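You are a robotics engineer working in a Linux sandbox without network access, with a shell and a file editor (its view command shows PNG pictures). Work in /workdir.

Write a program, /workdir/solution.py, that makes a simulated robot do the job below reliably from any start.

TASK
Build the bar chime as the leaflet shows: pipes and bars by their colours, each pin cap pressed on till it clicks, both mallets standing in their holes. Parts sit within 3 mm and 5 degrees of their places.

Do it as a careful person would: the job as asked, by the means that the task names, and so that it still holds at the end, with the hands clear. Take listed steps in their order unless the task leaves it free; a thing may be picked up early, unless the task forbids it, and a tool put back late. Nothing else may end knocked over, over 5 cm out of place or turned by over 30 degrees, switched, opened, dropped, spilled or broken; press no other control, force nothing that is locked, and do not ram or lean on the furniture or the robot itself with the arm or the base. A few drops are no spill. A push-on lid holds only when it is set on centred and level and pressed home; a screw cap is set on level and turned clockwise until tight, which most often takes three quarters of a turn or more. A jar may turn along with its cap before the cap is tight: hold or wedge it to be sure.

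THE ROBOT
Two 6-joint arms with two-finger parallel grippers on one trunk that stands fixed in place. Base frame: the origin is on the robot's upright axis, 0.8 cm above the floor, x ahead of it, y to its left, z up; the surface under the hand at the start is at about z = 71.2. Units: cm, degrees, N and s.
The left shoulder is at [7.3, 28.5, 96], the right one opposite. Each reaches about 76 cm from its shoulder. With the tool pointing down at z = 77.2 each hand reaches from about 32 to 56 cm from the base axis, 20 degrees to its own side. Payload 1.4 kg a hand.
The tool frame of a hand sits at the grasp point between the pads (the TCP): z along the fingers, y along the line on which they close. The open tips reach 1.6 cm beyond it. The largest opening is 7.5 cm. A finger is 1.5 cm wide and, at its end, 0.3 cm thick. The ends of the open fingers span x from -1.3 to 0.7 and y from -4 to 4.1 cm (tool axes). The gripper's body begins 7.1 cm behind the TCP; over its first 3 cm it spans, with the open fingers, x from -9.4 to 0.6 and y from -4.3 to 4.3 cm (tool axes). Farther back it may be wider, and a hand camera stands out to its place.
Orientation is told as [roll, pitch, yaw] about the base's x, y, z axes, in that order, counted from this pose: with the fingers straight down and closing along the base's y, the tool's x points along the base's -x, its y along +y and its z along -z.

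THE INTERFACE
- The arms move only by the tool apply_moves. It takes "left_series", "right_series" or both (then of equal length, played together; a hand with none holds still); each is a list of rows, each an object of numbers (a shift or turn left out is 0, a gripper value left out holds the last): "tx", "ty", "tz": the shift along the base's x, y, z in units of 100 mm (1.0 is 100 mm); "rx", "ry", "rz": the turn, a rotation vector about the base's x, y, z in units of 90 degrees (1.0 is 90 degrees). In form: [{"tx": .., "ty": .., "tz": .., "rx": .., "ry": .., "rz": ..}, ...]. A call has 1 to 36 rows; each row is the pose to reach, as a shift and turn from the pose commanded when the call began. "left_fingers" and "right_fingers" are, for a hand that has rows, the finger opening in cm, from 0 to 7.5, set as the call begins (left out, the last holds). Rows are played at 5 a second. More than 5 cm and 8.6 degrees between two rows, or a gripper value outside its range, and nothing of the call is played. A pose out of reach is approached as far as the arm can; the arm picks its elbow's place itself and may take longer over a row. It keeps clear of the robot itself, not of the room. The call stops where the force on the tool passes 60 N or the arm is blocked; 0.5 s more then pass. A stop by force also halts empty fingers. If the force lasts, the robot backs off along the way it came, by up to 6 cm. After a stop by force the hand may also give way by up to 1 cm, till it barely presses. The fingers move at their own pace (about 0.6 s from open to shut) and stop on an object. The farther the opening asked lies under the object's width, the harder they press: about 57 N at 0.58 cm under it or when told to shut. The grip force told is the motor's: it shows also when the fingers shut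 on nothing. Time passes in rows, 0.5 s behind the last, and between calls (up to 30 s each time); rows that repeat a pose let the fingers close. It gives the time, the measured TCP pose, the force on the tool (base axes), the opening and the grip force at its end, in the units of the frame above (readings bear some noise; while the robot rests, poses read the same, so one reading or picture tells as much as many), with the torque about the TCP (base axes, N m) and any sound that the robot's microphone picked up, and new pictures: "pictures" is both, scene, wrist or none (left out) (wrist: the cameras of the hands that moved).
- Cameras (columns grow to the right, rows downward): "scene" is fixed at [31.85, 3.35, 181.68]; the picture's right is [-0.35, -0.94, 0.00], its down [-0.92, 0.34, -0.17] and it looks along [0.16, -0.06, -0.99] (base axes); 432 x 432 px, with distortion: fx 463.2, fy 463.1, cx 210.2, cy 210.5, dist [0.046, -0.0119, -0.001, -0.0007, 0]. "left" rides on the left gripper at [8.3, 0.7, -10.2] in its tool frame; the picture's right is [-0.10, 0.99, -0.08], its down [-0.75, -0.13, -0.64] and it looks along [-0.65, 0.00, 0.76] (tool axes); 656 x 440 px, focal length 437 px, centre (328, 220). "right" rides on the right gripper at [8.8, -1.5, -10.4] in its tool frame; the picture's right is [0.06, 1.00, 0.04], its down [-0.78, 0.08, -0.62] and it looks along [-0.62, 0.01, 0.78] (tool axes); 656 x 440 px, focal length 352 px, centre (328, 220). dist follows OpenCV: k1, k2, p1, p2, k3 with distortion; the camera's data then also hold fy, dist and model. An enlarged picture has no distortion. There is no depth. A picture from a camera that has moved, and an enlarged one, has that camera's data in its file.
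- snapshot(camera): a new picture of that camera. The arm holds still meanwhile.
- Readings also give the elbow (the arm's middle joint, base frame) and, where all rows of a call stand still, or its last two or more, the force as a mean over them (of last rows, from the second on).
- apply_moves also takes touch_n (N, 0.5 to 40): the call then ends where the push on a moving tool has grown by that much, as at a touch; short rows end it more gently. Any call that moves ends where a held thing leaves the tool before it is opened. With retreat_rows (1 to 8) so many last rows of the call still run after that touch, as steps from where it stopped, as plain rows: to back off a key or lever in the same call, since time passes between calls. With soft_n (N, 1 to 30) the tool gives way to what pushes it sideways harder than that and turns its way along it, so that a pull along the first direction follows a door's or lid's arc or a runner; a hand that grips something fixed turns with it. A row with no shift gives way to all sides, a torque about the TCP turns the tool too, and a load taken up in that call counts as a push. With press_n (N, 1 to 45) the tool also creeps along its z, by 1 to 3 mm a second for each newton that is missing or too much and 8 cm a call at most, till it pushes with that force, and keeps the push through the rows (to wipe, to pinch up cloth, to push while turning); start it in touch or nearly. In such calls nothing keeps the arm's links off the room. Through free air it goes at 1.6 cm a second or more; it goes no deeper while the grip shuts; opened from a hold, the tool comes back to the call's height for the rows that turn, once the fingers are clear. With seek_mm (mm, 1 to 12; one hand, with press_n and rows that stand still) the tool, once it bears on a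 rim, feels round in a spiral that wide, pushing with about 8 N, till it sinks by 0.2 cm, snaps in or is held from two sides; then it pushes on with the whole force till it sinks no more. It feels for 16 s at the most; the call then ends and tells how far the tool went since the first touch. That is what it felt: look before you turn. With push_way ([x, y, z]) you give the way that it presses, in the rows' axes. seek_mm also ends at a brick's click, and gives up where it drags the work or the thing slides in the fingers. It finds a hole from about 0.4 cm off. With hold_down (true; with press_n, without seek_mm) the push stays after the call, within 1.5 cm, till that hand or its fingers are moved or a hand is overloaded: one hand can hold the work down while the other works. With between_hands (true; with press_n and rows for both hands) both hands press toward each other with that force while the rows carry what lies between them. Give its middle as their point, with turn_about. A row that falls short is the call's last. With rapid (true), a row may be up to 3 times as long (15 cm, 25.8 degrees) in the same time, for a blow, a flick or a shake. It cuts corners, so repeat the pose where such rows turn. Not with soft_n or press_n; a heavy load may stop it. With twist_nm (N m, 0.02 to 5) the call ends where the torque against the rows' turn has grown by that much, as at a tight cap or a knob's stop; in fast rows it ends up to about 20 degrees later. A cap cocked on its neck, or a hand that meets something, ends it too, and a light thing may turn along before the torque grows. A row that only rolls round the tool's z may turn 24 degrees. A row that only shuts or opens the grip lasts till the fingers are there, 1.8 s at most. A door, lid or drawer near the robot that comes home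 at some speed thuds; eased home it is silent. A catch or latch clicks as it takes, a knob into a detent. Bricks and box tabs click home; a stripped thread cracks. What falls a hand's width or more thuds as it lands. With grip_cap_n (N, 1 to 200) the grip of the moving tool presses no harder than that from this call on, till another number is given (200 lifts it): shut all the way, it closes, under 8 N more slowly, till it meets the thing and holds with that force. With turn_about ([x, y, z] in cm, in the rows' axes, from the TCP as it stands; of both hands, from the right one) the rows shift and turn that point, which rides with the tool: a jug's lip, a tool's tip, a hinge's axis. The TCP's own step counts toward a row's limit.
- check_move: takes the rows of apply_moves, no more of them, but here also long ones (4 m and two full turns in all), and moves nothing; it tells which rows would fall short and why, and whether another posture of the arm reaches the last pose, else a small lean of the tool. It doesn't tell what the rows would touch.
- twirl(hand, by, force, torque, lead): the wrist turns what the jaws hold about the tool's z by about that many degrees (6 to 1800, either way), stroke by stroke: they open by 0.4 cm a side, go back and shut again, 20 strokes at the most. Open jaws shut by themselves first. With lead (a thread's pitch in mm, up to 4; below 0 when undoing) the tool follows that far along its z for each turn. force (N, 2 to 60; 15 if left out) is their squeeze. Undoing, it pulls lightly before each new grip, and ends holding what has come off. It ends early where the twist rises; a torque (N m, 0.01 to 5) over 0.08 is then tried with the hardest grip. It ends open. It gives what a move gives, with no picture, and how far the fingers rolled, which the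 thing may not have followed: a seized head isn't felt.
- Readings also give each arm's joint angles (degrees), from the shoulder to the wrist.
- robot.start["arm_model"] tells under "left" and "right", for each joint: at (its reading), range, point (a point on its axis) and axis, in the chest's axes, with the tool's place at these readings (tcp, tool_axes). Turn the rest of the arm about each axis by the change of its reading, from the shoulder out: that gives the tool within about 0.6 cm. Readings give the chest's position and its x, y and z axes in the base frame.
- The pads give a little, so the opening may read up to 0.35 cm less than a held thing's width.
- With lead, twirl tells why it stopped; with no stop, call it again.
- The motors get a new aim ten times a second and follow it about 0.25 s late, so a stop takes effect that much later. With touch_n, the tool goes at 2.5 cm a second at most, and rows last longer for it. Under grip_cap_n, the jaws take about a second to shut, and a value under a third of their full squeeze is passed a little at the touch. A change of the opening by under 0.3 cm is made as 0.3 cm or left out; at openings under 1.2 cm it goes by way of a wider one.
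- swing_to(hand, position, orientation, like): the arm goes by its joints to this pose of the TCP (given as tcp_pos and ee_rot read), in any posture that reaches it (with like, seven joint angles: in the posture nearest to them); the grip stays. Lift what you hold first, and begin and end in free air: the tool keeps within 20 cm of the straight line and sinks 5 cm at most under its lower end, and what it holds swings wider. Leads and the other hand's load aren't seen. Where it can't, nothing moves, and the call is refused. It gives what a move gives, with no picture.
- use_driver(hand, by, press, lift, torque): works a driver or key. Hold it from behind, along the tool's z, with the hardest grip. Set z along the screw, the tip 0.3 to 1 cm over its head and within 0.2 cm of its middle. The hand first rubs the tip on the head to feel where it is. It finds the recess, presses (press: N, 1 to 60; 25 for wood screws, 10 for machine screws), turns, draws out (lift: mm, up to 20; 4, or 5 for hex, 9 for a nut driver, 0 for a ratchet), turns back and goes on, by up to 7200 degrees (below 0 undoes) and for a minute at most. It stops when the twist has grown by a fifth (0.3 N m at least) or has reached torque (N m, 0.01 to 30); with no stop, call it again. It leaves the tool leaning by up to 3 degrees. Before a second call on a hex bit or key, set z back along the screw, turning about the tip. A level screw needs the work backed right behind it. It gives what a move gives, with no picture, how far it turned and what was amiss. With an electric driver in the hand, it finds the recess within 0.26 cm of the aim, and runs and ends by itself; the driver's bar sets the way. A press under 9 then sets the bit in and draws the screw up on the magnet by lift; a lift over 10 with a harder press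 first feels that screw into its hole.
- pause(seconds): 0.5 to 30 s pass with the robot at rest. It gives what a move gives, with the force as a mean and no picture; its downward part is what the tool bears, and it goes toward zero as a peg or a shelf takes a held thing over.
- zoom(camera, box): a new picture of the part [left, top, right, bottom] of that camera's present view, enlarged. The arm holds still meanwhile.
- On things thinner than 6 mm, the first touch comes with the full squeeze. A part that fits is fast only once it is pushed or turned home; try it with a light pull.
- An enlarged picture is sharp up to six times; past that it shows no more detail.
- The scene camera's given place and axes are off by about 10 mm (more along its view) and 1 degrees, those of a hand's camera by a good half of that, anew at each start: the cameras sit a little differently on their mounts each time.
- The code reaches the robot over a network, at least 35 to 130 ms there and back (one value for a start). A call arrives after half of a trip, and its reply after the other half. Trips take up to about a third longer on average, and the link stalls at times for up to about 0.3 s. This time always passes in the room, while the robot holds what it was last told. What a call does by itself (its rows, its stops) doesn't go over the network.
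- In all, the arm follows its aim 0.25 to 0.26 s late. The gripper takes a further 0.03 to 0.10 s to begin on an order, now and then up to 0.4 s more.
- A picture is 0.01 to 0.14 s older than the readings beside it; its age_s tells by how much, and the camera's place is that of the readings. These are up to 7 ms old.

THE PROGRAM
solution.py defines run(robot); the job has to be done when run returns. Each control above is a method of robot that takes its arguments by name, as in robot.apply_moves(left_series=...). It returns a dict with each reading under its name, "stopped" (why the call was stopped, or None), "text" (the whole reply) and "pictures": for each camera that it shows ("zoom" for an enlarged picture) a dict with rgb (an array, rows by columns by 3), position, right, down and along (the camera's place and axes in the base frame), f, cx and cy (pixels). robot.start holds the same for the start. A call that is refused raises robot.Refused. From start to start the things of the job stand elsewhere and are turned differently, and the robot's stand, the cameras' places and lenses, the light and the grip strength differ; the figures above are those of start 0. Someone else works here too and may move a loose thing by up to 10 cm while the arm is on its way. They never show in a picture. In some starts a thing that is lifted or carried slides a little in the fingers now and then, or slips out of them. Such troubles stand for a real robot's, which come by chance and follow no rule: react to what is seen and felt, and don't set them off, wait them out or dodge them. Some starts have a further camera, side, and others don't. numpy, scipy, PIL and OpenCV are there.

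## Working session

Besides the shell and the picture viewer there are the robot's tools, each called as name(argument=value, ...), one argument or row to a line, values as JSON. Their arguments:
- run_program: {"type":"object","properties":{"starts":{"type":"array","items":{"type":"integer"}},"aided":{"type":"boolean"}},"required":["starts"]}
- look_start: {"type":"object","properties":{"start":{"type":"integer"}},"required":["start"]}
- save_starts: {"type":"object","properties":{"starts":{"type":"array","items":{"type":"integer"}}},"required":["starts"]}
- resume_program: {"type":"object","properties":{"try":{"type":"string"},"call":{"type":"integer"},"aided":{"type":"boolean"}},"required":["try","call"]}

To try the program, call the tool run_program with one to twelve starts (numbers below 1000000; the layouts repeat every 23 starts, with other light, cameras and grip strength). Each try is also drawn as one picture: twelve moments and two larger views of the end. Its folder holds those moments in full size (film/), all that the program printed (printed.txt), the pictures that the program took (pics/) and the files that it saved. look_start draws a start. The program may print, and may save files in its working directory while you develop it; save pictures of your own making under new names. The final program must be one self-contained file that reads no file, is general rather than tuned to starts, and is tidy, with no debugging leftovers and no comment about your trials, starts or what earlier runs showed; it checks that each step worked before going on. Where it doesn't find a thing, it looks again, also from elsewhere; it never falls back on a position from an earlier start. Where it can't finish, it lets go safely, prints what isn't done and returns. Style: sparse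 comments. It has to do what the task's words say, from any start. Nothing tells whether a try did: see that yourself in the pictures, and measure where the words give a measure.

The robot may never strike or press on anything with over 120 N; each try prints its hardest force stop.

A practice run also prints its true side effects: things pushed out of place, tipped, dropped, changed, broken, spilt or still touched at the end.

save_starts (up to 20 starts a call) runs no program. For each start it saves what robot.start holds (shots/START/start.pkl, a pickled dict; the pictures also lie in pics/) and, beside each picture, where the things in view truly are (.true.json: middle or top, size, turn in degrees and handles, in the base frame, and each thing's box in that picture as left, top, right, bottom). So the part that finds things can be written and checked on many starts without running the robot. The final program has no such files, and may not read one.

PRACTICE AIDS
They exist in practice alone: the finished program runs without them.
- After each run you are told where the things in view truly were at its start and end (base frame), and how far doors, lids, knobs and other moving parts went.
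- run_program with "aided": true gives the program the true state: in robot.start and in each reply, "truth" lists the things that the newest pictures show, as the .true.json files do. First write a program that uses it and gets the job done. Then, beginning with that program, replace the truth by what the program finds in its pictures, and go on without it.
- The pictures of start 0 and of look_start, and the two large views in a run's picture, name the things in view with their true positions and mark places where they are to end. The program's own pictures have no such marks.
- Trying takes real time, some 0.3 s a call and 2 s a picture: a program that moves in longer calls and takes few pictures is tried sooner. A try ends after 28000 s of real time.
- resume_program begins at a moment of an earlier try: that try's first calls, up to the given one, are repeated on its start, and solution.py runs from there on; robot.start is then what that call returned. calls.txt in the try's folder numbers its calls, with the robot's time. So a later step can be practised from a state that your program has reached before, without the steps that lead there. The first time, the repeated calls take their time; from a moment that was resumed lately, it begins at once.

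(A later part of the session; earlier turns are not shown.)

```bash
cd /workdir && cat src/4_bench.py src/5_plan.py
```

```text
# ---------------------------------------------------------------- what lies where

def hinged(spread, lever):
    """A pose covariance given about a pivot, moved to the point that lies at lever from it."""
    A = np.eye(6)
    A[:3, 3:] = np.radians(np.cross(np.eye(3), lever)).T
    return A @ spread @ A.T


class Bench:
    """The frame, its surroundings and the parts, as far as they have been seen."""

    def __init__(self, T, s):
        self.T, self.s = T, s
        self.frame, self.board, self.room = (Body(f(s), T) for f in (frame_solids, board_solids, room_solids))
        self.plate, self.trunk = Body([Box(3, 0, 24, 82, 83.5, 90, BLACK)], pose()), Body(trunk_solids(), pose())
        self.deck_z, self.mat_z = T[2, 3], T[2, 3] - FRAME_SIZE[2] * s
        self.pipes, self.bars = [Pipe(i, s) for i in range(6)], [Bar(i, s) for i in range(6)]
        self.caps, self.mallets = [Cap(s) for _ in range(6)], [Mallet(s) for _ in range(2)]
        self.parts = self.pipes + self.bars + self.caps + self.mallets
        cap, mallet = self.caps[0], self.mallets[0]
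        self.pins = [bar.seat @ pose((bar.pins[0, 0], 0, bar.length + CAP_GAP * s + cap.length)) for bar in self.bars]
        self.holes = [pose((MALLET_HOLE[0] * s, side * MALLET_HOLE[1] * s, mallet.length - mallet.entry))
                      for side in (1, -1)]
        self.stands = [pose((x * s, y * s, mallet.length - FRAME_SIZE[2] * s)) for x, y in STANDS]
        self.misses = []
        self.unseen = [Body([Box(-14, 0, 46, 90, -9, 1, FELT, False), Box(-1, -28, 5, 15, -9, 10.5, FELT, False)], T)]

    def next_part(self):
        """The part whose turn it is by the leaflet, with its seat set; None when all are in place."""
        for part in self.pipes + self.bars:
            if not part.done:
                return part
        for kind, seats in ((self.caps, self.pins), (self.mallets, self.holes)):
            left = [part for part in kind if not part.done]
            if left:
                seat = seats[-len(left)]
                part = min((p for p in left if p.T is not None), default=left[0],
                           key=lambda p: np.linalg.norm(offset(p.T, self.T @ seat)[:2]) / (1 + (p.seat is seat)))
                part.seat = seat
                return part
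        return None

    def off_seat(self, part):
        """How far the part's lower end is beside and above its place (cm), and how far it leans (degrees)."""
        shift = carry(part.T, part.foot) - carry(self.T @ part.seat, part.foot)
        return np.hypot(*shift[:2]), shift[2], np.linalg.norm(swing(part.T[:3, 2], UP))

    def area(self):
        """Points all over the part of the table where things may lie."""
        return carry(self.T, [(x, y, -8) for x in range(-34, 15, 2) for y in range(-48, 49, 2)])

    def bodies(self, but=None):
        return [self.frame, self.board, self.room, self.plate] + [
            p for p in self.parts if p.T is not None and p is not but]

    def gaps(self, centres, radii, but=None, most=2.0):
        """For sets of spheres, the least gap to each body."""
        bodies = self.bodies(but) + [self.trunk] + self.unseen
        return np.stack([body.gaps(centres, radii, most).min(-1) for body in bodies], -1)

    def rise(self, part):
        """How far the part is lifted straight up from where it is."""
        if isinstance(part, Mallet) and part.T[2, 2] > 0.9 or part.T[2, 3] > self.deck_z:
            return max(part.entry + 1.5, RISE)
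        return RISE

    def off_mat(self, points):
        """How far points lie outside the mat's outline; below 0 inside."""
        mat = self.board.solids[0]
        return (np.abs(carry(inv(self.T), points) - mat.middle) - mat.half)[..., :2].max(-1)

    def resting(self, view, part, pixel, rests):
        """The poses in which a part whose origin shows at this pixel may lie."""
        fitted = [self.frame] + [bar for bar in self.bars if bar.done]
        under = view.T[2, 3] + view.rays(pixel)[2] * cast(view, pixel[None], fitted)[0][0]
        poses = []
        for R, height in rests:
            if under > self.deck_z - 0.1:
                levels = [under, self.deck_z + 2.5] if isinstance(part, Bar) else [under]
            elif self.off_mat(view.on_level(pixel, self.mat_z + height)) > 0.3:
                levels = [self.mat_z - MAT * self.s]
            else:
                levels = [self.mat_z + RAIL * self.s * isinstance(part, Bar)]
            poses += [pose(view.on_level(pixel, level + height), R) for level in levels]
        return poses

    def doubt(self, view, part):
        """How far a resting part may be from its guessed pose; only a close view tells its height and lean."""
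        if isinstance(part, Mallet) and part.T[2, 2] > 0.9:
            return hinged(loose(0.15, 3), part.T[:3, 2] * part.length)
        if np.linalg.norm(view.T[:3, 3] - part.T[:3, 3]) > 24:
            return loose((0.5, 0.5, 0.02), (0.1, 0.1, 10))
        return loose(0.5, 4) if isinstance(part, (Bar, Mallet)) else loose((0.5, 0.5, 0.15), (0.5, 0.5, 10))

    def best_fit(self, view, part, guesses, reach, hands):
        """Fits the likeliest of some guessed poses, each within reach (cm); gives how well it fits and the pose."""
        known, others, ranked, fits = part.T, self.bodies(part) + hands, [], [(0, None)]
        for part.T in guesses:
            scale = view.scale(part.T[:3, 3])
            edges = Edges(view, part, hands, spacing=3, limit=100)
            shift, score = edges.best_shift(reach * scale, 1 + int(max(reach, 0.6) * scale / 16))
            moved = view.on_level(view.project(part.T[:3, 3]) + shift, part.T[2, 3])
            ranked.append((score + 0.1 * abs(part.T[2, 2]), pose(moved, part.T[:3, :3])))
        for _, part.T in sorted(ranked, key=lambda r: -r[0])[:8]:
            edge_sets, _ = refine([Unknown([part], self.doubt(view, part))],
                                  lambda: [Edges(view, part, others, spacing=3, limit=400)], (8, 5, 3, 2))
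            share, count = support(edge_sets)
            if count > 20 and self.plausible(part, part.T):
                fits.append((share, part.T))
                if share > 0.95:
                    break
        part.T = known
        return max(fits, key=lambda f: f[0])

    def plausible(self, part, T):
        """Whether the part at T stays out of all else."""
        spheres = part.spheres[-5:] if isinstance(part, Mallet) else part.spheres
        centres, radii = carry(T, spheres[:, :3]), spheres[:, 3]
        return all(body.gaps(centres, radii, 0).min() > (-0.9 if body is self.board else -0.6)
                   for body in self.bodies(part) if body is not self.room)

    def hue_error(self, view, part, T, hands):
        """How far (radians) the picture's hue is from the part's paint, where that should show."""
        solid = next(s for s in part.solids if tuple(s.colour) == PAINT[part.colour])
        box = view.project(carry(T, solid.corners))
        pixels = np.stack(np.meshgrid(*np.linspace(box.min(0), box.max(0), 25).T), -1).reshape(-1, 2)
        owners = cast(view, pixels, [Body(part.solids, T)] + self.bodies() + hands)[1]
        pixels = pixels[view.inside(pixels) & (owners == id(solid))]
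        tint = np.mean(chroma(view.sample(pixels))) - view.tint if len(pixels) else 0
        return hue_gap(tint, PAINT[part.colour]) if abs(tint) > 0.7 * VIVID[part.colour] else np.pi

    def search(self, view, hands):
        """Looks for the parts whose places aren't known: first upright, then in any way they can lie."""
        xs, ys = np.meshgrid(np.arange(-36, 21, CELL), np.arange(-56, 56, CELL), indexing="ij")
        pixels = view.project(carry(self.T, np.stack([xs, ys, np.full_like(xs, self.mat_z + 1 - self.deck_z)], -1)))
        flat, some = view.sample(pixels), pixels[::12, ::12].reshape(-1, 2)
        table = some[view.inside(some) & (cast(view, some, self.bodies() + hands)[1] == id(self.room.solids[0]))]
        if len(table) > 30:
            view.tint = chroma(np.median(view.sample(table), axis=0))
        tints = (chroma(flat) - view.tint) * view.inside(pixels)

        def painted_spots(kind):
            spots = np.vstack([np.zeros((0, 2))] + [pixels[patches(tints, part)] for part in missing(kind)])
            return [spot for spot in spots if not self.known_paint(view, spot)]

        for socket in self.stands + self.holes:
            for mallet in missing(self.mallets)[:1]:
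                share, T = self.best_fit(view, mallet, mallet.leans(self.T @ socket), 0.2, hands)
                mallet.T = T if share > 0.6 and self.dark(view, T[:3, 3]) else None
        self.assign(view, self.bars, painted_spots(self.bars), hands)
        self.assign(view, self.pipes, pixels[rings(flat, 1.25, 0.78)], hands, upright=True)
        self.assign(view, self.pipes, painted_spots(self.pipes), hands)
        heads = [spot for spot in pixels[rings(flat, 1.08, 0.7)] if self.dark(view, view.on_level(spot, self.mat_z))]
        self.assign(view, self.mallets, heads, hands)
        spots = [spot for spot in pixels[rings(flat, 0.68, 0.52)] if self.may_be_cap(view, spot, hands)]
        poses = [self.resting(view, self.caps[0], spot, self.caps[0].rests[:1])[0] for spot in spots]
        for T in sorted(poses, key=lambda T: self.times_missed(self.caps[0], T)):
            for cap in missing(self.caps)[:1]:
                cap.T = T if self.plausible(cap, T) else None

    def dark(self, view, point):
        return view.sample(view.project(point[None])).max() < 0.55 * np.median(view.rgb[::20, ::20])

    def surroundings(self, view, pixel, radius, hands):
        """The pixel and a ring round it (cm), and what the known things put there."""
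        turns = np.arange(8) * np.pi / 4
        ring = np.c_[np.cos(turns), np.sin(turns)] * radius * view.scale(view.on_level(pixel, self.mat_z))
        pixels = np.vstack([pixel, pixel + ring])
        return pixels, *cast(view, pixels, self.bodies() + hands)

    def known_paint(self, view, pixel):
        """Whether the colour at this pixel is that of a thing known to be there."""
        drawn = self.surroundings(view, pixel, 0.4, [])[3]
        tint = chroma(view.sample(pixel[None]))[0] - view.tint
        return ((hue_gap(tint, drawn) < 0.55) & (abs(chroma(drawn)) > 0.45)).any()

    def may_be_cap(self, view, pixel, hands):
        """Whether a round spot is white and stands free on a known surface."""
        pixels, depths, owners, _ = self.surroundings(view, pixel, 0.9, hands)
        grounds = [id(body.solids[0]) for body in [self.room, self.board, self.frame] + self.bars]
        rgb = view.sample(pixels)
        return (view.inside(pixels).all() and owners[0] in grounds and np.sum(abs(depths - depths[0]) > 3) < 3
                and abs(chroma(rgb[0]) - view.tint) < 0.16 and rgb[0].mean() > 0.85 * np.median(rgb[1:].mean(1)))

    def times_missed(self, part, T):
        return sum(name == part.name and np.linalg.norm(point - T[:3, 3]) < 1.2 for name, point in self.misses)

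    def assign(self, view, kind, spots, hands, upright=False):
        """Gives the missing parts of one kind the best poses that fit at these pixels."""
        fits = []
        for part, spot in itertools.product(missing(kind), spots):
            if isinstance(part, Bar) and hue_gap(chroma(view.sample(spot[None]))[0] - view.tint, PAINT[part.colour]) > 0.6:
                continue
            guesses = self.resting(view, part, spot, part.rests[:1 if upright else None])
            share, T = self.best_fit(view, part, guesses, part.reach, hands)
            if share > (0.45 if upright else 0.58) and not (upright and self.times_missed(part, T)):
                error = 0 if part.colour is None else self.hue_error(view, part, T, hands)
                if error < 0.5:
                    fits.append((share - error - self.times_missed(part, T), part, T))
        for _, part, T in sorted(fits, key=lambda f: -f[0]):
            if part.T is None and self.plausible(part, T):
                part.T = T


def missing(parts):
    return [part for part in parts if part.T is None]


def patches(tints, part):
    """The cells of a flattened picture at the middles of the largest patches of the part's paint."""
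    off = hue_gap(tints[..., None], PAINT)
    mask = (off.argmin(-1) == part.colour) & (off[..., part.colour] < 0.5) & (abs(tints) > VIVID[part.colour])
    _, _, stats, middles = cv2.connectedComponentsWithStats(
        cv2.morphologyEx(mask.astype(np.uint8), cv2.MORPH_CLOSE, np.ones((5, 5))))
    area, extent = stats[1:, 4] * CELL ** 2, stats[1:, 2:4].max(1) * CELL
    area = area * (area > 8 if isinstance(part, Bar) else extent < 6)
    chosen = [k for k in np.argsort(-area)[:7] if area[k] > 0.4]
    return tuple(middles[1:][chosen, ::-1].astype(int).T)


def rings(flat, radius, least):
    """The cells of a flattened picture round which the edges run in a circle, the roundest first."""
    light = np.log(cv2.GaussianBlur(flat, (0, 0), 0.7) + DIM)
    slope = (cv2.Sobel(light, -1, 1, 0) + 1j * cv2.Sobel(light, -1, 0, 1)) / 8
    field = np.mean(slope ** 2, axis=2) / (np.mean(abs(slope) ** 2, axis=2) + 0.02 ** 2)
    steps = np.arange(-14, 15) * CELL
    around = steps + 1j * steps[:, None]
    ring = abs(abs(around) - radius) < 0.2
    kernel = ring * np.exp(2j * np.angle(around)) / ring.sum()
    roundness = cv2.filter2D(field.real, -1, kernel.real) + cv2.filter2D(field.imag, -1, kernel.imag)
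    peaks = (roundness == cv2.dilate(roundness, np.ones((13, 13)))) & (roundness > least)
    return tuple(np.argwhere(peaks)[np.argsort(-roundness[peaks])].T)


# ---------------------------------------------------------------- planning

SLACK, RISE, CLEAR = 0.55, 3.2, 1.3
Move = namedtuple("Move", "arm grip pick place target")


class Planner:
    """Chooses grips, ways and viewpoints that the arms reach without touching anything."""

    def __init__(self, bench, arms):
        self.bench, self.arms, self.margin = bench, arms, 0.0

    def other(self, arm):
        return self.arms[arm is self.arms[0]]

    def apart(self, arm, spheres, others):
        """The least gap between an arm's spheres and the other arm at any of the poses others."""
        other = self.other(arm)
        centres, radii = other.spheres(np.array(others), other.width)
        few = (radii > 1) | (np.arange(len(radii)) % 6 == 0)
        mine = (spheres[1] > 1) | (np.arange(len(spheres[1])) % 6 == 0)
        own = spheres[0][..., mine, :]
        gaps = cdist(own.reshape(-1, 3), centres[:, few].reshape(-1, 3)) - np.tile(radii[few], len(others))
        return (gaps.min(1).reshape(own.shape[:-1]) - spheres[1][mine]).min(-1)

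    def clearance(self, arm, T, width, most=2.0):
        spheres, other = arm.spheres(T, width), self.other(arm)
        things = self.bench.gaps(*spheres, arm.load, most + self.margin).min(-1)
        return np.minimum(things, self.apart(arm, spheres, [other.true(other.aim)]) - 2) - self.margin

    def way_out(self, arm, T, width):
        """The lowest pose straight over T that is well clear of things."""
        poses = np.array([raised(T, h) for h in np.arange(0, 14, 0.5)])
        poses = poses[:max(np.argmax(np.r_[arm.leeway(poses) < 0.5, True]), 1)]
        gaps = self.clearance(arm, poses, width)
        gaps = gaps[:np.argmax(np.r_[gaps < min(gaps[0], 0.3) - 0.2, True])]
        return poses[np.argmax(np.minimum(gaps, CLEAR))]

    def route(self, arm, goal, width):
        """Rows from the arm's present aim to goal."""
        start = arm.true(arm.aim)
        ends = [self.way_out(arm, T, width) for T in (start, goal)]
        first, last = arm.inverse(np.array(ends))
        bases = arm.forward([first, last, (first + last) / 2])
        lifted = arm.inverse(np.array([raised(T, h) for T in bases for h in (0, 3, 6, 10, 15, 21)]))
        drawn_in = [(heading, *posture, *wrist) for heading, *_ in lifted[::6]
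                    for posture in ((0, 90, 55), (-35, 125, 65), (-20, 80, 50)) for wrist in (first[4:], last[4:])]
        tipped = [q - (0, angle, 0, 0, 0, 0) for q in lifted[[0, 1, 6, 7, 12]] for angle in (8, 18, 32)]
        stops = arm.forward(np.vstack([lifted, drawn_in, tipped]))
        stops = stops[arm.leeway(stops) > 0.5]
        stops = np.concatenate([ends, stops[self.clearance(arm, stops, width) > CLEAR]])
        q, places = arm.inverse(stops), stops[:, :3, 3]
        lengths = cdist(places, places) + 0.25 * cdist(q, q) + 6
        least = self.clearance(arm, stops[:2], width) - 0.15

        @functools.cache
        def free(a, b):
            T = arm.forward(np.linspace(q[a], q[b], int(lengths[a, b] / 1.2)))
            needed = np.minimum((least + 0.1 * cdist(T[:, :3, 3], places[:2])).min(1), CLEAR)
            return (self.clearance(arm, T, width) > needed).all()

        while True:
            before, path = dijkstra(lengths, indices=1, return_predecessors=True)[1], [0]
            if before[0] < 0:
                raise Trouble(f"no free way for the {arm.side} arm")
            while path[-1] != 1:
                path.append(before[path[-1]])
            blocked = next((leg for leg in zip(path, path[1:]) if not free(*leg)), None)
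            if blocked is None:
                break
            lengths[blocked[::-1]] = 0
        rows = arm.line(start, ends[0], 1.5) if ends[0][2, 3] > start[2, 3] else []
        for a, b in zip(path, path[1:]):
            rows += arm.sweep(stops[a], stops[b])
        return rows + (arm.line(ends[1], goal, 1.5) if ends[1][2, 3] > goal[2, 3] else [])

    def berth(self, arm, eye=None):
        """The folded pose that is farthest from the other arm, or that hides the least from a camera at eye."""
        headings = np.arange(30, -91, -10)
        poses = arm.forward([(heading, *FOLDED) for heading in headings])
        centres, radii = arm.spheres(poses, 7.5)
        merit = np.minimum.accumulate(self.bench.room.gaps(centres, radii, 2 + self.margin).min(-1))
        if eye is not None:
            ahead = (centres - eye) @ unit(self.bench.area() - eye).T
            merit -= (np.sum((centres - eye) ** 2, -1)[..., None] - ahead ** 2 < (radii[:, None] + 2) ** 2).any(1).mean(1)
        return poses[np.argmax(merit - np.abs(headings + 30) / 1e4)]

    def viewpoints(self, arm, point, distances, elevations):
        """Free tool poses from which the hand's camera looks at point."""
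        poses = []
        for distance, elevation, yaw in itertools.product(distances, elevations, range(-120, 121, 12)):
            R = facing(yaw, 63 - elevation)
            eye = point - distance * facing(yaw, 90 - elevation)[:, 2]
            poses.append(pose(eye - R @ arm.mount[:3, 3], R))
        poses = np.array(poses)
        poses = poses[arm.leeway(poses) > 5]
        room = self.bench.gaps(*arm.spheres(poses, 7.5), None, 4 + self.margin).min(-1)
        return poses[room > 3 + self.margin]

    def lookout(self, holder, T, point):
        """A pose from which the other hand sees point from the side while the holder goes down to T."""
        arm = self.other(holder)
        poses = self.viewpoints(arm, point, (24, 30, 37, 45, 54, 64), (14, 22, 32, 45))
        if len(poses):
            poses = poses[self.apart(arm, arm.spheres(poses, 7.5), [T, raised(holder.T, 2)]) > 4.5]
        if not len(poses):
            raise Trouble("no place to look from")
        eyes = (poses @ arm.mount)[:, :3, 3]
        ring = point + [(x, y, 0.6) for x in (-0.5, 0.5) for y in (-0.5, 0.5)]
        lines = np.linspace(ring, eyes[:, None], 70, axis=2)[:, :, 3:]
        blockers = self.bench.bodies(holder.load) + [holder.hand()]
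        seen = np.all([body.gaps(lines, 0.0, 1).min(-1) > 0.1 for body in blockers], axis=0).mean(1)
        sideways = np.abs(unit(eyes - point) @ T[:3, 1])
        stretch = np.linalg.norm(poses[:, :3, 3] - arm.base, axis=1)
        travel = np.linalg.norm(poses[:, :3, 3] - arm.T[:3, 3], axis=1)
        distance = np.linalg.norm(eyes - point, axis=1)
        return poses[np.argmax(3 * seen + 3 * np.minimum(sideways, 0.8) - (2 * stretch + 2 * distance + travel) / 100)]

    def stances(self, part, T, rise):
        """For each arm and grip: the cost of holding the part at T and the best tool pose for it."""
        tools = np.array([spun(T, angle) for angle in part.spins])[:, None] @ part.grips
        costs, chosen = [], []
        for arm in self.arms:
            leeway = np.minimum(arm.leeway(tools), arm.leeway(raised(tools, rise)))
            q = arm.joints(tools)
            cost = (np.maximum(9 - leeway, 0) / 6) ** 2 + ((q[..., 4] - 90) / 70) ** 2 + (q[..., 5] / 120) ** 2
            cost[(leeway < 1) | (tools[..., 2, 2] > 0.1)] = np.inf
            for height, weight in ((0, 2), (rise / 2, 1), (rise, 1)):
                possible = np.isfinite(cost)
                spheres = arm.spheres(raised(tools[possible], height), part.width + 2 * SLACK, loaded=False)
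                gaps = self.bench.gaps(*spheres, part, 1.0)
                tight = np.sum((1 - gaps) ** 2 + 25 * np.maximum(0.1 - gaps, 0), -1)
                cost[possible] += np.where(gaps.min(-1) > -0.2, weight * tight, np.inf)
            costs.append(cost.min(0))
            chosen.append(tools[cost.argmin(0), np.arange(len(part.grips))])
        return np.array(costs), np.array(chosen)

    def stopovers(self, part, rests, count):
        """Free spots on the mat, near both arms, where the part can be put down and gripped anew."""
        bench = self.bench
        points = carry(bench.T, [(x, y, bench.mat_z - bench.deck_z)
                                 for x in np.arange(-22, 6, 1.5) for y in np.arange(-39, 40, 1.5)])
        points = points[bench.off_mat(points) < -2]
        far = cdist(points[:, :2], [arm.base[:2] for arm in self.arms]).max(1)
        spots = []
        for R, height in rests:
            centres = points[:, None] + part.spheres[:, :3] @ R.T + UP * height
            level = centres * [1, 1, 0] + UP * (bench.mat_z + 0.5)
            things = [b for b in bench.bodies(part) if b not in (bench.board, bench.room)]
            things.append(Body(bench.board.solids[1:], bench.T))
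            room = np.min([b.gaps(level, part.spheres[:, 3], 4.0).min(-1) for b in things], axis=0)
            merit = np.where((room > 1) & (bench.off_mat(centres).max(-1) < 0), room - far / 4, -np.inf)
            for _ in range(count):
                best = merit.argmax()
                if np.isfinite(merit[best]):
                    spots.append(pose(points[best] + UP * height, R))
                    merit[np.linalg.norm(points - points[best], axis=1) < 5] = -np.inf
        return spots

    def way_down(self, arm):
        """A move that puts what the arm holds down on the mat."""
        part, side = arm.load, self.arms.index(arm)
        grip = np.abs(part.grips - inv(arm.hold)).sum((1, 2)).argmin()
        for rests in (part.set_downs[:1], part.set_downs[1:]):
            tables = [(*self.stances(part, T, RISE), T) for T in self.stopovers(part, rests, 5)]
            for costs, tools, T in sorted(tables, key=lambda table: table[0][side, grip]):
                if np.isfinite(costs[side, grip]):
                    return Move(arm, part.grips[grip], None, tools[side, grip], T)
        raise Trouble(f"no room to put the {part.name} down")

    def next_move(self, part):
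        """The first move of the cheapest way to the part's seat, by stopovers if need be."""
        seat = raised(self.bench.T @ part.seat, part.drop)
        places = [part.T, seat]
        tables = [self.stances(part, part.T, self.bench.rise(part)), self.stances(part, seat, part.entry - part.drop + 2.6)]
        for rests, count, enough in ((part.rests[:0], 0, 7), (part.set_downs[:1], 5, 16), (part.set_downs[1:], 2, 0)):
            spots = self.stopovers(part, rests, count)
            places += spots
            tables += [self.stances(part, T, RISE) for T in spots]
            costs = np.array([cost for cost, _ in tables])
            legs = costs[:, None] + costs[None] + part.grip_costs + 1.5
            total, before = dijkstra(legs.min((2, 3)), indices=1, return_predecessors=True)
            if total[0] < enough:
                break
        if not np.isfinite(total[0]):
            raise Trouble(f"no grip reaches the {part.name}")
        then = before[0]
        side, grip = np.unravel_index(legs[0, then].argmin(), costs.shape[1:])
        return Move(self.arms[side], part.grips[grip], tables[0][1][side, grip], tables[then][1][side, grip],
                    None if then == 1 else places[then])
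```

```bash
cd /workdir && cat src/6_eyes.py src/7_job.py
```

```text
# ---------------------------------------------------------------- looking

def slid(T, tool, part):
    """Poses to which a part at T may have slid and turned between the fingers."""
    rng = np.random.default_rng(0)
    sizes = (0.25, 0.1, 0.25, 0.6, 10, 0) if isinstance(part, Mallet) else (0.8, 0.1, 0.6, 0.5, 10, 0.5)
    steps = rng.normal(size=(8000, 6)) * sizes * rng.uniform(0.2, 1, (8000, 1))
    poses = np.tile(T, (len(steps), 1, 1))
    poses[:, :3, 3] += steps[:, :3] @ tool[:3, :3].T
    poses[:, :3, :3] = turn(steps[:, 3:] @ tool[:3, :3].T) @ T[:3, :3]
    return poses


class Eyes:
    """Takes the pictures, calibrates arms and cameras against the frame, and keeps the bench up to date."""

    def __init__(self, robot):
        self.robot = robot
        self.arms = [Arm(robot, "left"), Arm(robot, "right")]
        self.bench = self.plan = self.scene = None
        self.watching = False

    def set_bench(self, T, s):
        self.bench = Bench(T, s)
        self.plan = Planner(self.bench, self.arms)

    def picture(self, camera):
        return View(self.robot.snapshot(camera=camera)["pictures"][camera])

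    def enlarged(self, camera, box):
        return View(self.robot.zoom(camera=camera, box=[int(round(edge)) for edge in box])["pictures"]["zoom"])

    def close_up(self, camera, T, point, span):
        """A picture about span (cm) high round point, from the camera at T."""
        whole = View(self.robot.start["pictures"][camera])
        whole.T = T
        half = whole.size / 2 * np.clip(span * whole.scale(point) / whole.size[1], 1 / 6, 1)
        middle = np.clip(whole.project(point), half, whole.size - half)
        view = self.enlarged(camera, np.r_[middle - half, middle + half]) if half[1] < 0.45 * whole.size[1] \
            else self.picture(camera)
        view.T = T
        return view

    def look(self, arm, point=UP, span=1e6):
        return self.close_up(arm.side, arm.T @ arm.mount, point, span)

    def hands(self):
        return [arm.hand() for arm in self.arms]

    def travel(self, arm, T, width=None):
        arm.run(self.plan.route(arm, T, max(width or 0, arm.width)), width)

    def park(self, arm, eye=None):
        T = self.plan.berth(arm, eye)
        if np.abs(offset(T, arm.T)).max() > 4:
            self.travel(arm, T)

    def reach(self, arm, T, width=None):
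        """Travels to T, after the other arm has made way if it has to."""
        other = self.plan.other(arm)
        way = arm.forward(np.linspace(arm.inverse(arm.T), arm.inverse(T), 8))
        if self.plan.apart(other, other.spheres(other.T, 7.5), [*way, raised(T, -6)]) < 6:
            self.park(other)
        self.travel(arm, T, width)

    def find_bench(self):
        """The frame's rough pose and size, from the fixed cameras."""
        for camera in [name for name in ("scene", "side", "scene") if name in self.robot.start["pictures"]]:
            view = self.picture(camera)
            frame = Body(frame_solids(1), find_frame(view)[1])
            view = self.close_up(camera, view.told, frame.T[:3, 3], 36)
            aim_roughly(view, frame, [], 20, (-2, 0, 2), (-0.04, 0, 0.04))
            edge_sets, _ = refine([Unknown([view], loose((2, 2, 5), 2))], lambda: [Edges(view, frame, [])], (8, 5, 3, 2))
            if support(edge_sets)[0] > 0.55:
                T, eye = view.told @ inv(view.T) @ frame.T, view.told[:3, 3]
                s = (eye[2] - ROUGH_DECK_Z) / (eye[2] - T[2, 3])
                return self.set_bench(pose(eye + s * (T[:3, 3] - eye), turn(UP * rotvec(T)[2])), s)
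        raise Trouble("the frame is not to be seen")

    def fit_mount(self, arm, shots):
        """Finds where the camera sits on the hand, from the fingers in its pictures."""
        pairs = [(view, Body(hand_solids(width), pose())) for view, width, _ in shots]
        views, fits = [view for view, _ in pairs], []
        for first, hand in pairs[:3]:
            first.T = views[0].T = arm.mount
            mount = Unknown(views, loose((0.4, 0.4, 0.6), 0.35))
            aim_roughly(first, hand, [], 48, zooms=np.linspace(-0.1, 0.1, 5))
            mount.put(first.T)
            edge_sets, _ = refine([mount], lambda: [Edges(view, body, []) for view, body in pairs], (12, 8, 5, 3, 2))
            fits.append((support(edge_sets)[0], mount.T))
        share, T = max(fits, key=lambda f: f[0])
        if share < 0.6:
            raise Trouble(f"the {arm.side} fingers are not to be seen")
        arm.mount = T

    def sight_frame(self, arm):
        """Looks at the frame from different postures; gives their joint readings and the frame as the hand saw it."""
        bench, shots, sightings = self.bench, [], []
        poses = np.concatenate([self.plan.viewpoints(arm, carry(bench.T, (-3, y, 0)), (20, 27, 35, 44), (20, 33, 47, 62))
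                                for y in (-8, 0, 8)])
        poses = poses[self.plan.clearance(arm, poses, 7.5, 3) > 2.9]
        postures = arm.inverse(poses) * [1.5, 1, 1, 1, 1, 0.7]
        chosen = [cdist(postures, postures).sum(1).argmin()]
        for _ in range(6):
            chosen.append((cdist(postures, postures[chosen]).min(1) - 2 * poses[:, 2, 3]).argmax())
        for width in (7.5, 4.5, 6, 3, 1.5, 2.2, 3.8):
            k = min(chosen, key=lambda k: np.abs(arm.inverse(poses[k]) - arm.inverse(arm.T)).max())
            chosen.remove(k)
            self.travel(arm, poses[k], width)
            arm.fingers(width)
            shots.append((self.look(arm), arm.width, arm.read))
        self.fit_mount(arm, shots)
        for view, width, read in shots:
            view.T, hand = arm.true(read) @ arm.mount, Body(hand_solids(width), arm.true(read))
            camera = Unknown([view], loose(2, 3))
            aim_roughly(view, bench.frame, [hand], 110, (-6, -3, 0, 3, 6), np.linspace(-0.1, 0.1, 5))

            def edges():
                hand.T = view.T @ inv(arm.mount)
                return [Edges(view, bench.frame, [hand, bench.board])]

            share, count = support(refine([camera], edges, (12, 8, 5, 3, 2))[0])
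            if share > 0.65 and count > 400:
                sightings.append((arm, arm.inverse(read), inv(view.T) @ bench.T))
        if len(sightings) < 4:
            raise Trouble(f"the {arm.side} hand doesn't see the frame")
        return sightings

    def calibrate(self):
        """Fits the joint zeros and the frame's pose and size to what the hands see."""
        sightings, rough = [], self.bench
        self.plan.margin = 2.0
        for arm in self.arms:
            sightings += self.sight_frame(arm)
            self.park(arm)

        def errors(x):
            frame, found = nudged(rough.T, np.r_[x[:3], 0, 0, x[3]]), [x[5:] / 1.7, x[4:5] / 0.05]
            for arm, q, seen in sightings:
                zero = x[5:].reshape(2, 6)[self.arms.index(arm)]
                T = arm.forward(q + zero + sag(q)) @ arm.mount @ pose(seen[:3, 3] * (1 + x[4]), seen[:3, :3])
                found.append(offset(T, frame) / [0.1, 0.1, 0.1, 0.2, 0.2, 0.2])
            return np.concatenate(found)

        x = least_squares(errors, np.zeros(17), loss="soft_l1", f_scale=2).x
        self.arms[0].zero, self.arms[1].zero = x[5:].reshape(2, 6)
        self.set_bench(nudged(rough.T, np.r_[x[:3], 0, 0, x[3]]), rough.s * (1 + x[4]))

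    def overview(self):
        """The scene camera's picture, sharpened over the work area and lined up with the frame."""
        bench, view = self.bench, self.picture("scene")
        area = view.project(bench.area())
        n = int(np.ceil(12 / view.scale(bench.T[:3, 3])))
        side = view.size // n
        cells = np.unique((area[view.inside(area)] // side).clip(0, n - 1), axis=0)
        view.sharpen([self.enlarged("scene", np.r_[corner, corner + side + 4])
                      for corner in (cells * side - 2).clip(0, view.size - side - 4)])
        if self.scene is None:
            aim_roughly(view, bench.frame, [], 90, (-3, 0, 3), (-0.03, 0, 0.03))
            refine([Unknown([view], loose(3, 3))], lambda: [Edges(view, bench.frame, [bench.board])], (10, 6, 3, 2))
            refine([Unknown([view], loose(1, 1))],
                   lambda: [Edges(view, body, bench.bodies()) for body in (bench.frame, bench.board)], (4, 2, 2))
            self.scene = view.T
        view.T = self.scene
        return view

    def survey(self):
        """Finds all loose parts afresh, from above."""
        bench = self.bench
        for arm in self.arms:
            self.park(arm, np.array(self.robot.start["pictures"]["scene"]["position"]))
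        view = self.overview()
        for part in bench.parts:
            if not part.done:
                part.T = None
        bench.unseen = []
        bench.search(view, self.hands())

    def look_around(self):
        """Searches the table with the hands' cameras till the next part turns up."""
        bench = self.bench
        points = [(-14, 28), (-17, 0), (-14, -28), (-28, -28), (-28, 0), (-28, 28), (4, 28), (4, -28), (-4, 0), (12, 0)]
        for point in carry(bench.T, np.c_[points, np.full(len(points), bench.mat_z - bench.deck_z)]):
            arm = self.arms[int(point[1] < 0)]
            poses = self.plan.viewpoints(arm, point, (28, 34, 42), (35, 50, 63, 75))
            if len(poses):
                eyes = (poses @ arm.mount)[:, :3, 3]
                merit = unit(eyes - point)[:, 2] - np.linalg.norm(eyes - point, axis=1) / 60
                self.reach(arm, poses[np.argmax(merit - np.abs(arm.inverse(poses)[:, 5]) / 300)], 7.5)
                arm.fingers(7.5)
                bench.search(self.look(arm), self.hands())
                if bench.next_part().T is not None:
                    return
        raise Trouble(f"the {bench.next_part().name} is not to be found")

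    def locate(self, arm, part):
        """Finds a loose part with the hand's camera, about where it is thought to lie."""
        view = self.look(arm, part.T[:3, 3], 4 + 2.5 * np.linalg.norm(part.high - part.low))
        share, T = self.bench.best_fit(view, part, part.variants(), 1.0, self.hands())
        if share < 0.6 or isinstance(part, Pipe) and abs(T[2, 3] - part.T[2, 3]) > 0.45:
            self.bench.misses.append((part.name, part.T[:3, 3]))
            raise Trouble(f"the {part.name} is not where it was")
        part.T = T

    def watch(self, holder, T, point):
        """Sends the other hand to look at point from the side, if it can get there."""
        try:
            self.travel(self.plan.other(holder), self.plan.lookout(holder, T, point))
            self.watching = True
        except Trouble:
            self.watching = False

    def sight(self, arm, part, point, spread):
        """Measures a part over the frame from this hand and from the side; gives how well it fits."""
        bench, hands, other = self.bench, self.hands(), self.plan.other(arm)
        hand, bodies = hands[self.arms.index(arm)], bench.bodies() + hands
        middle, span = (point + part.T[:3, 3]) / 2, 7.5 + 0.9 * np.max(part.high - part.low)
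        views = [self.look(arm, middle, span)]
        if self.watching:
            views.append(self.look(other, middle, span))
        if not self.watching or isinstance(part, Mallet):
            views.append(self.close_up("scene", self.scene, middle, span + 8))

        def edges(*subjects):
            hand.T = views[0].T @ inv(arm.mount)
            return [Edges(view, body, bodies, limit=500) for body in subjects for view in views]

        cameras = [Unknown([view], loose(0.3, 0.5)) for view in views]
        for view in views:
            aim_roughly(view, bench.frame, bodies, 0.8 * view.scale(point))
        refine(cameras, lambda: edges(bench.frame), (6, 3))
        expected, eyes = hand.T @ arm.hold if arm.load else part.T, [view.T for view in views]

        def fit(start):
            part.T = start
            for camera, T in zip(cameras, eyes):
                camera.put(T)
            edge_sets, _ = refine([Unknown([part], spread)] + cameras, lambda: edges(part, bench.frame), (10, 7, 4, 3, 2))
            return support(edge_sets[:len(views)])[0], part.T, inv(hand.T) @ part.T

        fits = [fit(expected)]
        if fits[0][0] < 0.85:
            part.T, poses = expected, slid(expected, hand.T, part)
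            scores = sum(Edges(view, part, bodies, limit=90).agreement(poses, 1 + int(view.scale(point) / 14)) for view in views)
            fits += [fit(poses[k]) for k in np.argsort(-scores)[:2]]
        share, part.T, arm.hold = max(fits, key=lambda f: f[0] + 0.04 * (f is fits[0]))
        return share


# ---------------------------------------------------------------- the job

class Job(Eyes):
    def pick(self, move, part):
        """Takes the part up; gives False if it lies so differently that the grip has to be planned anew."""
        arm, opening = move.arm, part.width + 2 * SLACK
        self.reach(arm, raised(move.pick, RISE), opening)
        arm.fingers(opening)
        self.locate(arm, part)
        planned = move.pick @ inv(move.grip)
        part.T = min((spun(part.T, angle) for angle in part.spins), key=lambda T: np.abs(offset(T, planned)[3:]).sum())
        if (np.abs(offset(part.T, planned)) > [1.5, 1.5, 1.5, 15, 15, 15]).any():
            return False
        T = part.T @ move.grip
        arm.dip(T, 2.4, -0.15)
        arm.fingers(0)
        if abs(arm.width - part.width) > 0.5:
            arm.fingers(opening)
            raise Trouble(f"the {part.name} is not in the fingers")
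        hold = inv(arm.T) @ part.T
        arm.load, arm.hold = part, nudged(hold, np.r_[0, -hold[1, 3], 0, swing(hold[:3, 1], (0, 1, 0))])
        arm.glide(raised(T, self.bench.rise(part)))
        return True

    def gauge(self, arm, point):
        """The held part's pose in the tool's axes, with what the arm is off by here."""
        part, axes = arm.load, block_diag(arm.T[:3, :3], arm.T[:3, :3])
        part.T = arm.T @ arm.hold
        if self.sight(arm, part, point, axes @ loose((0.3, 0.15, 0.3), (2, 4, 2)) @ axes.T) < 0.4:
            raise Trouble(f"the {part.name} is not to be seen in the fingers")
        return inv(arm.T) @ part.T

    def entered(self, part, seat):
        mouths = np.array(part.mouths())
        points = carry(seat, part.foot) + mouths[:, :1] * self.bench.T[:3, 0]
        shifts = carry(part.T @ inv(seat), points) - points
        return (shifts[:, 2] < mouths[:, 1] - 0.25).all() and np.abs(shifts[:, :2]).max() < 0.4

    def insert(self, arm, seat, point):
        """Brings the held part into its hole or onto its pins; gives the tool's pose at the first touch."""
        part, lags = arm.load, []
        rim = raised(seat, part.entry)
        T = rim @ inv(arm.hold)
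        self.reach(arm, raised(T, 2.6))
        part.T = raised(rim, 1.5)
        self.watch(arm, raised(T, -part.entry), point)
        for _ in range(12):
            lags += arm.dip(T, 2.6, 1.5, carry(arm.hold, part.foot))
            T = pose(-np.mean(lags, axis=0)) @ rim @ inv(self.gauge(arm, point))
            arm.dip(T, 1.2, float(part.mouths()[-1][1]) - part.entry - 0.95)
            self.gauge(arm, point)
            if self.entered(part, seat):
                return T
        raise Trouble(f"the {part.name} doesn't go in")

    def release(self, arm, T):
        """Lets go of the load, which then rests at T."""
        part, arm.load = arm.load, None
        part.T = T
        arm.fingers(part.width + 2 * SLACK)
        arm.glide(raised(arm.T, RISE))

    def fit(self, move, part):
        """Puts the held part in its place and checks that it sits there."""
        arm, seat = move.arm, raised(move.place @ inv(move.grip), -part.drop)
        point = carry(seat, part.foot) + UP * part.entry
        arm.clicked = False
        home = raised(self.insert(arm, seat, point), part.drop - part.entry)
        arm.glide(home, 0.5)
        if isinstance(part, Cap):
            arm.press(home)
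        self.release(arm, seat)
        share = self.sight(arm, part, point, hinged(loose(0.3, 3), UP * part.length))
        beside, above, lean = self.bench.off_seat(part)
        part.done = arm.clicked if isinstance(part, Cap) else share > 0.4 and max(beside, above) < 0.25 and lean < 4
        if not part.done:
            raise Trouble(f"the {part.name} doesn't sit in its place")

    def set_down(self, move):
        arm = move.arm
        T = move.place @ inv(move.grip) @ inv(arm.hold)
        self.reach(arm, raised(T, 2.4))
        arm.dip(T, 1.8, -0.25)
        self.release(arm, move.target)

    def advance(self):
        """Carries the next part to its place, or a leg of the way."""
        if self.bench.next_part().T is None:
            self.look_around()
        part = self.bench.next_part()
        move = self.plan.next_move(part)
        if self.pick(move, part):
            if move.target is None:
                self.fit(move, part)
            else:
                self.set_down(move)

    def free_hands(self):
        for arm in self.arms:
            if arm.load:
                arm.play([arm.aim] * 3)
                if arm.width > 0.45:
                    self.set_down(self.plan.way_down(arm))
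                arm.load = None

    def build(self, lost=True):
        setbacks = 0
        while self.bench.next_part() and setbacks < 12:
            placed = sum(part.done for part in self.bench.parts)
            try:
                if lost:
                    self.free_hands()
                    self.survey()
                    lost = False
                self.advance()
            except (Trouble, self.robot.Refused) as trouble:
                print(f"Looking again: {trouble}.")
                lost = True
            setbacks = 0 if sum(part.done for part in self.bench.parts) > placed else setbacks + 1

    def work(self):
        for arm in self.arms:
            arm.fold()
        self.find_bench()
        self.calibrate()
        self.build()
        self.free_hands()
        for arm in self.arms:
            self.park(arm)


def run(robot):
    job = Job(robot)
    try:
        job.work()
    except (Trouble, robot.Refused) as trouble:
        print(f"Stopped: {trouble}.")
    left = [part.name for part in job.bench.parts if not part.done] if job.bench else ["all parts"]
    print("Not in place: " + ", ".join(left) + "." if left else "The bar chime is built.")
```

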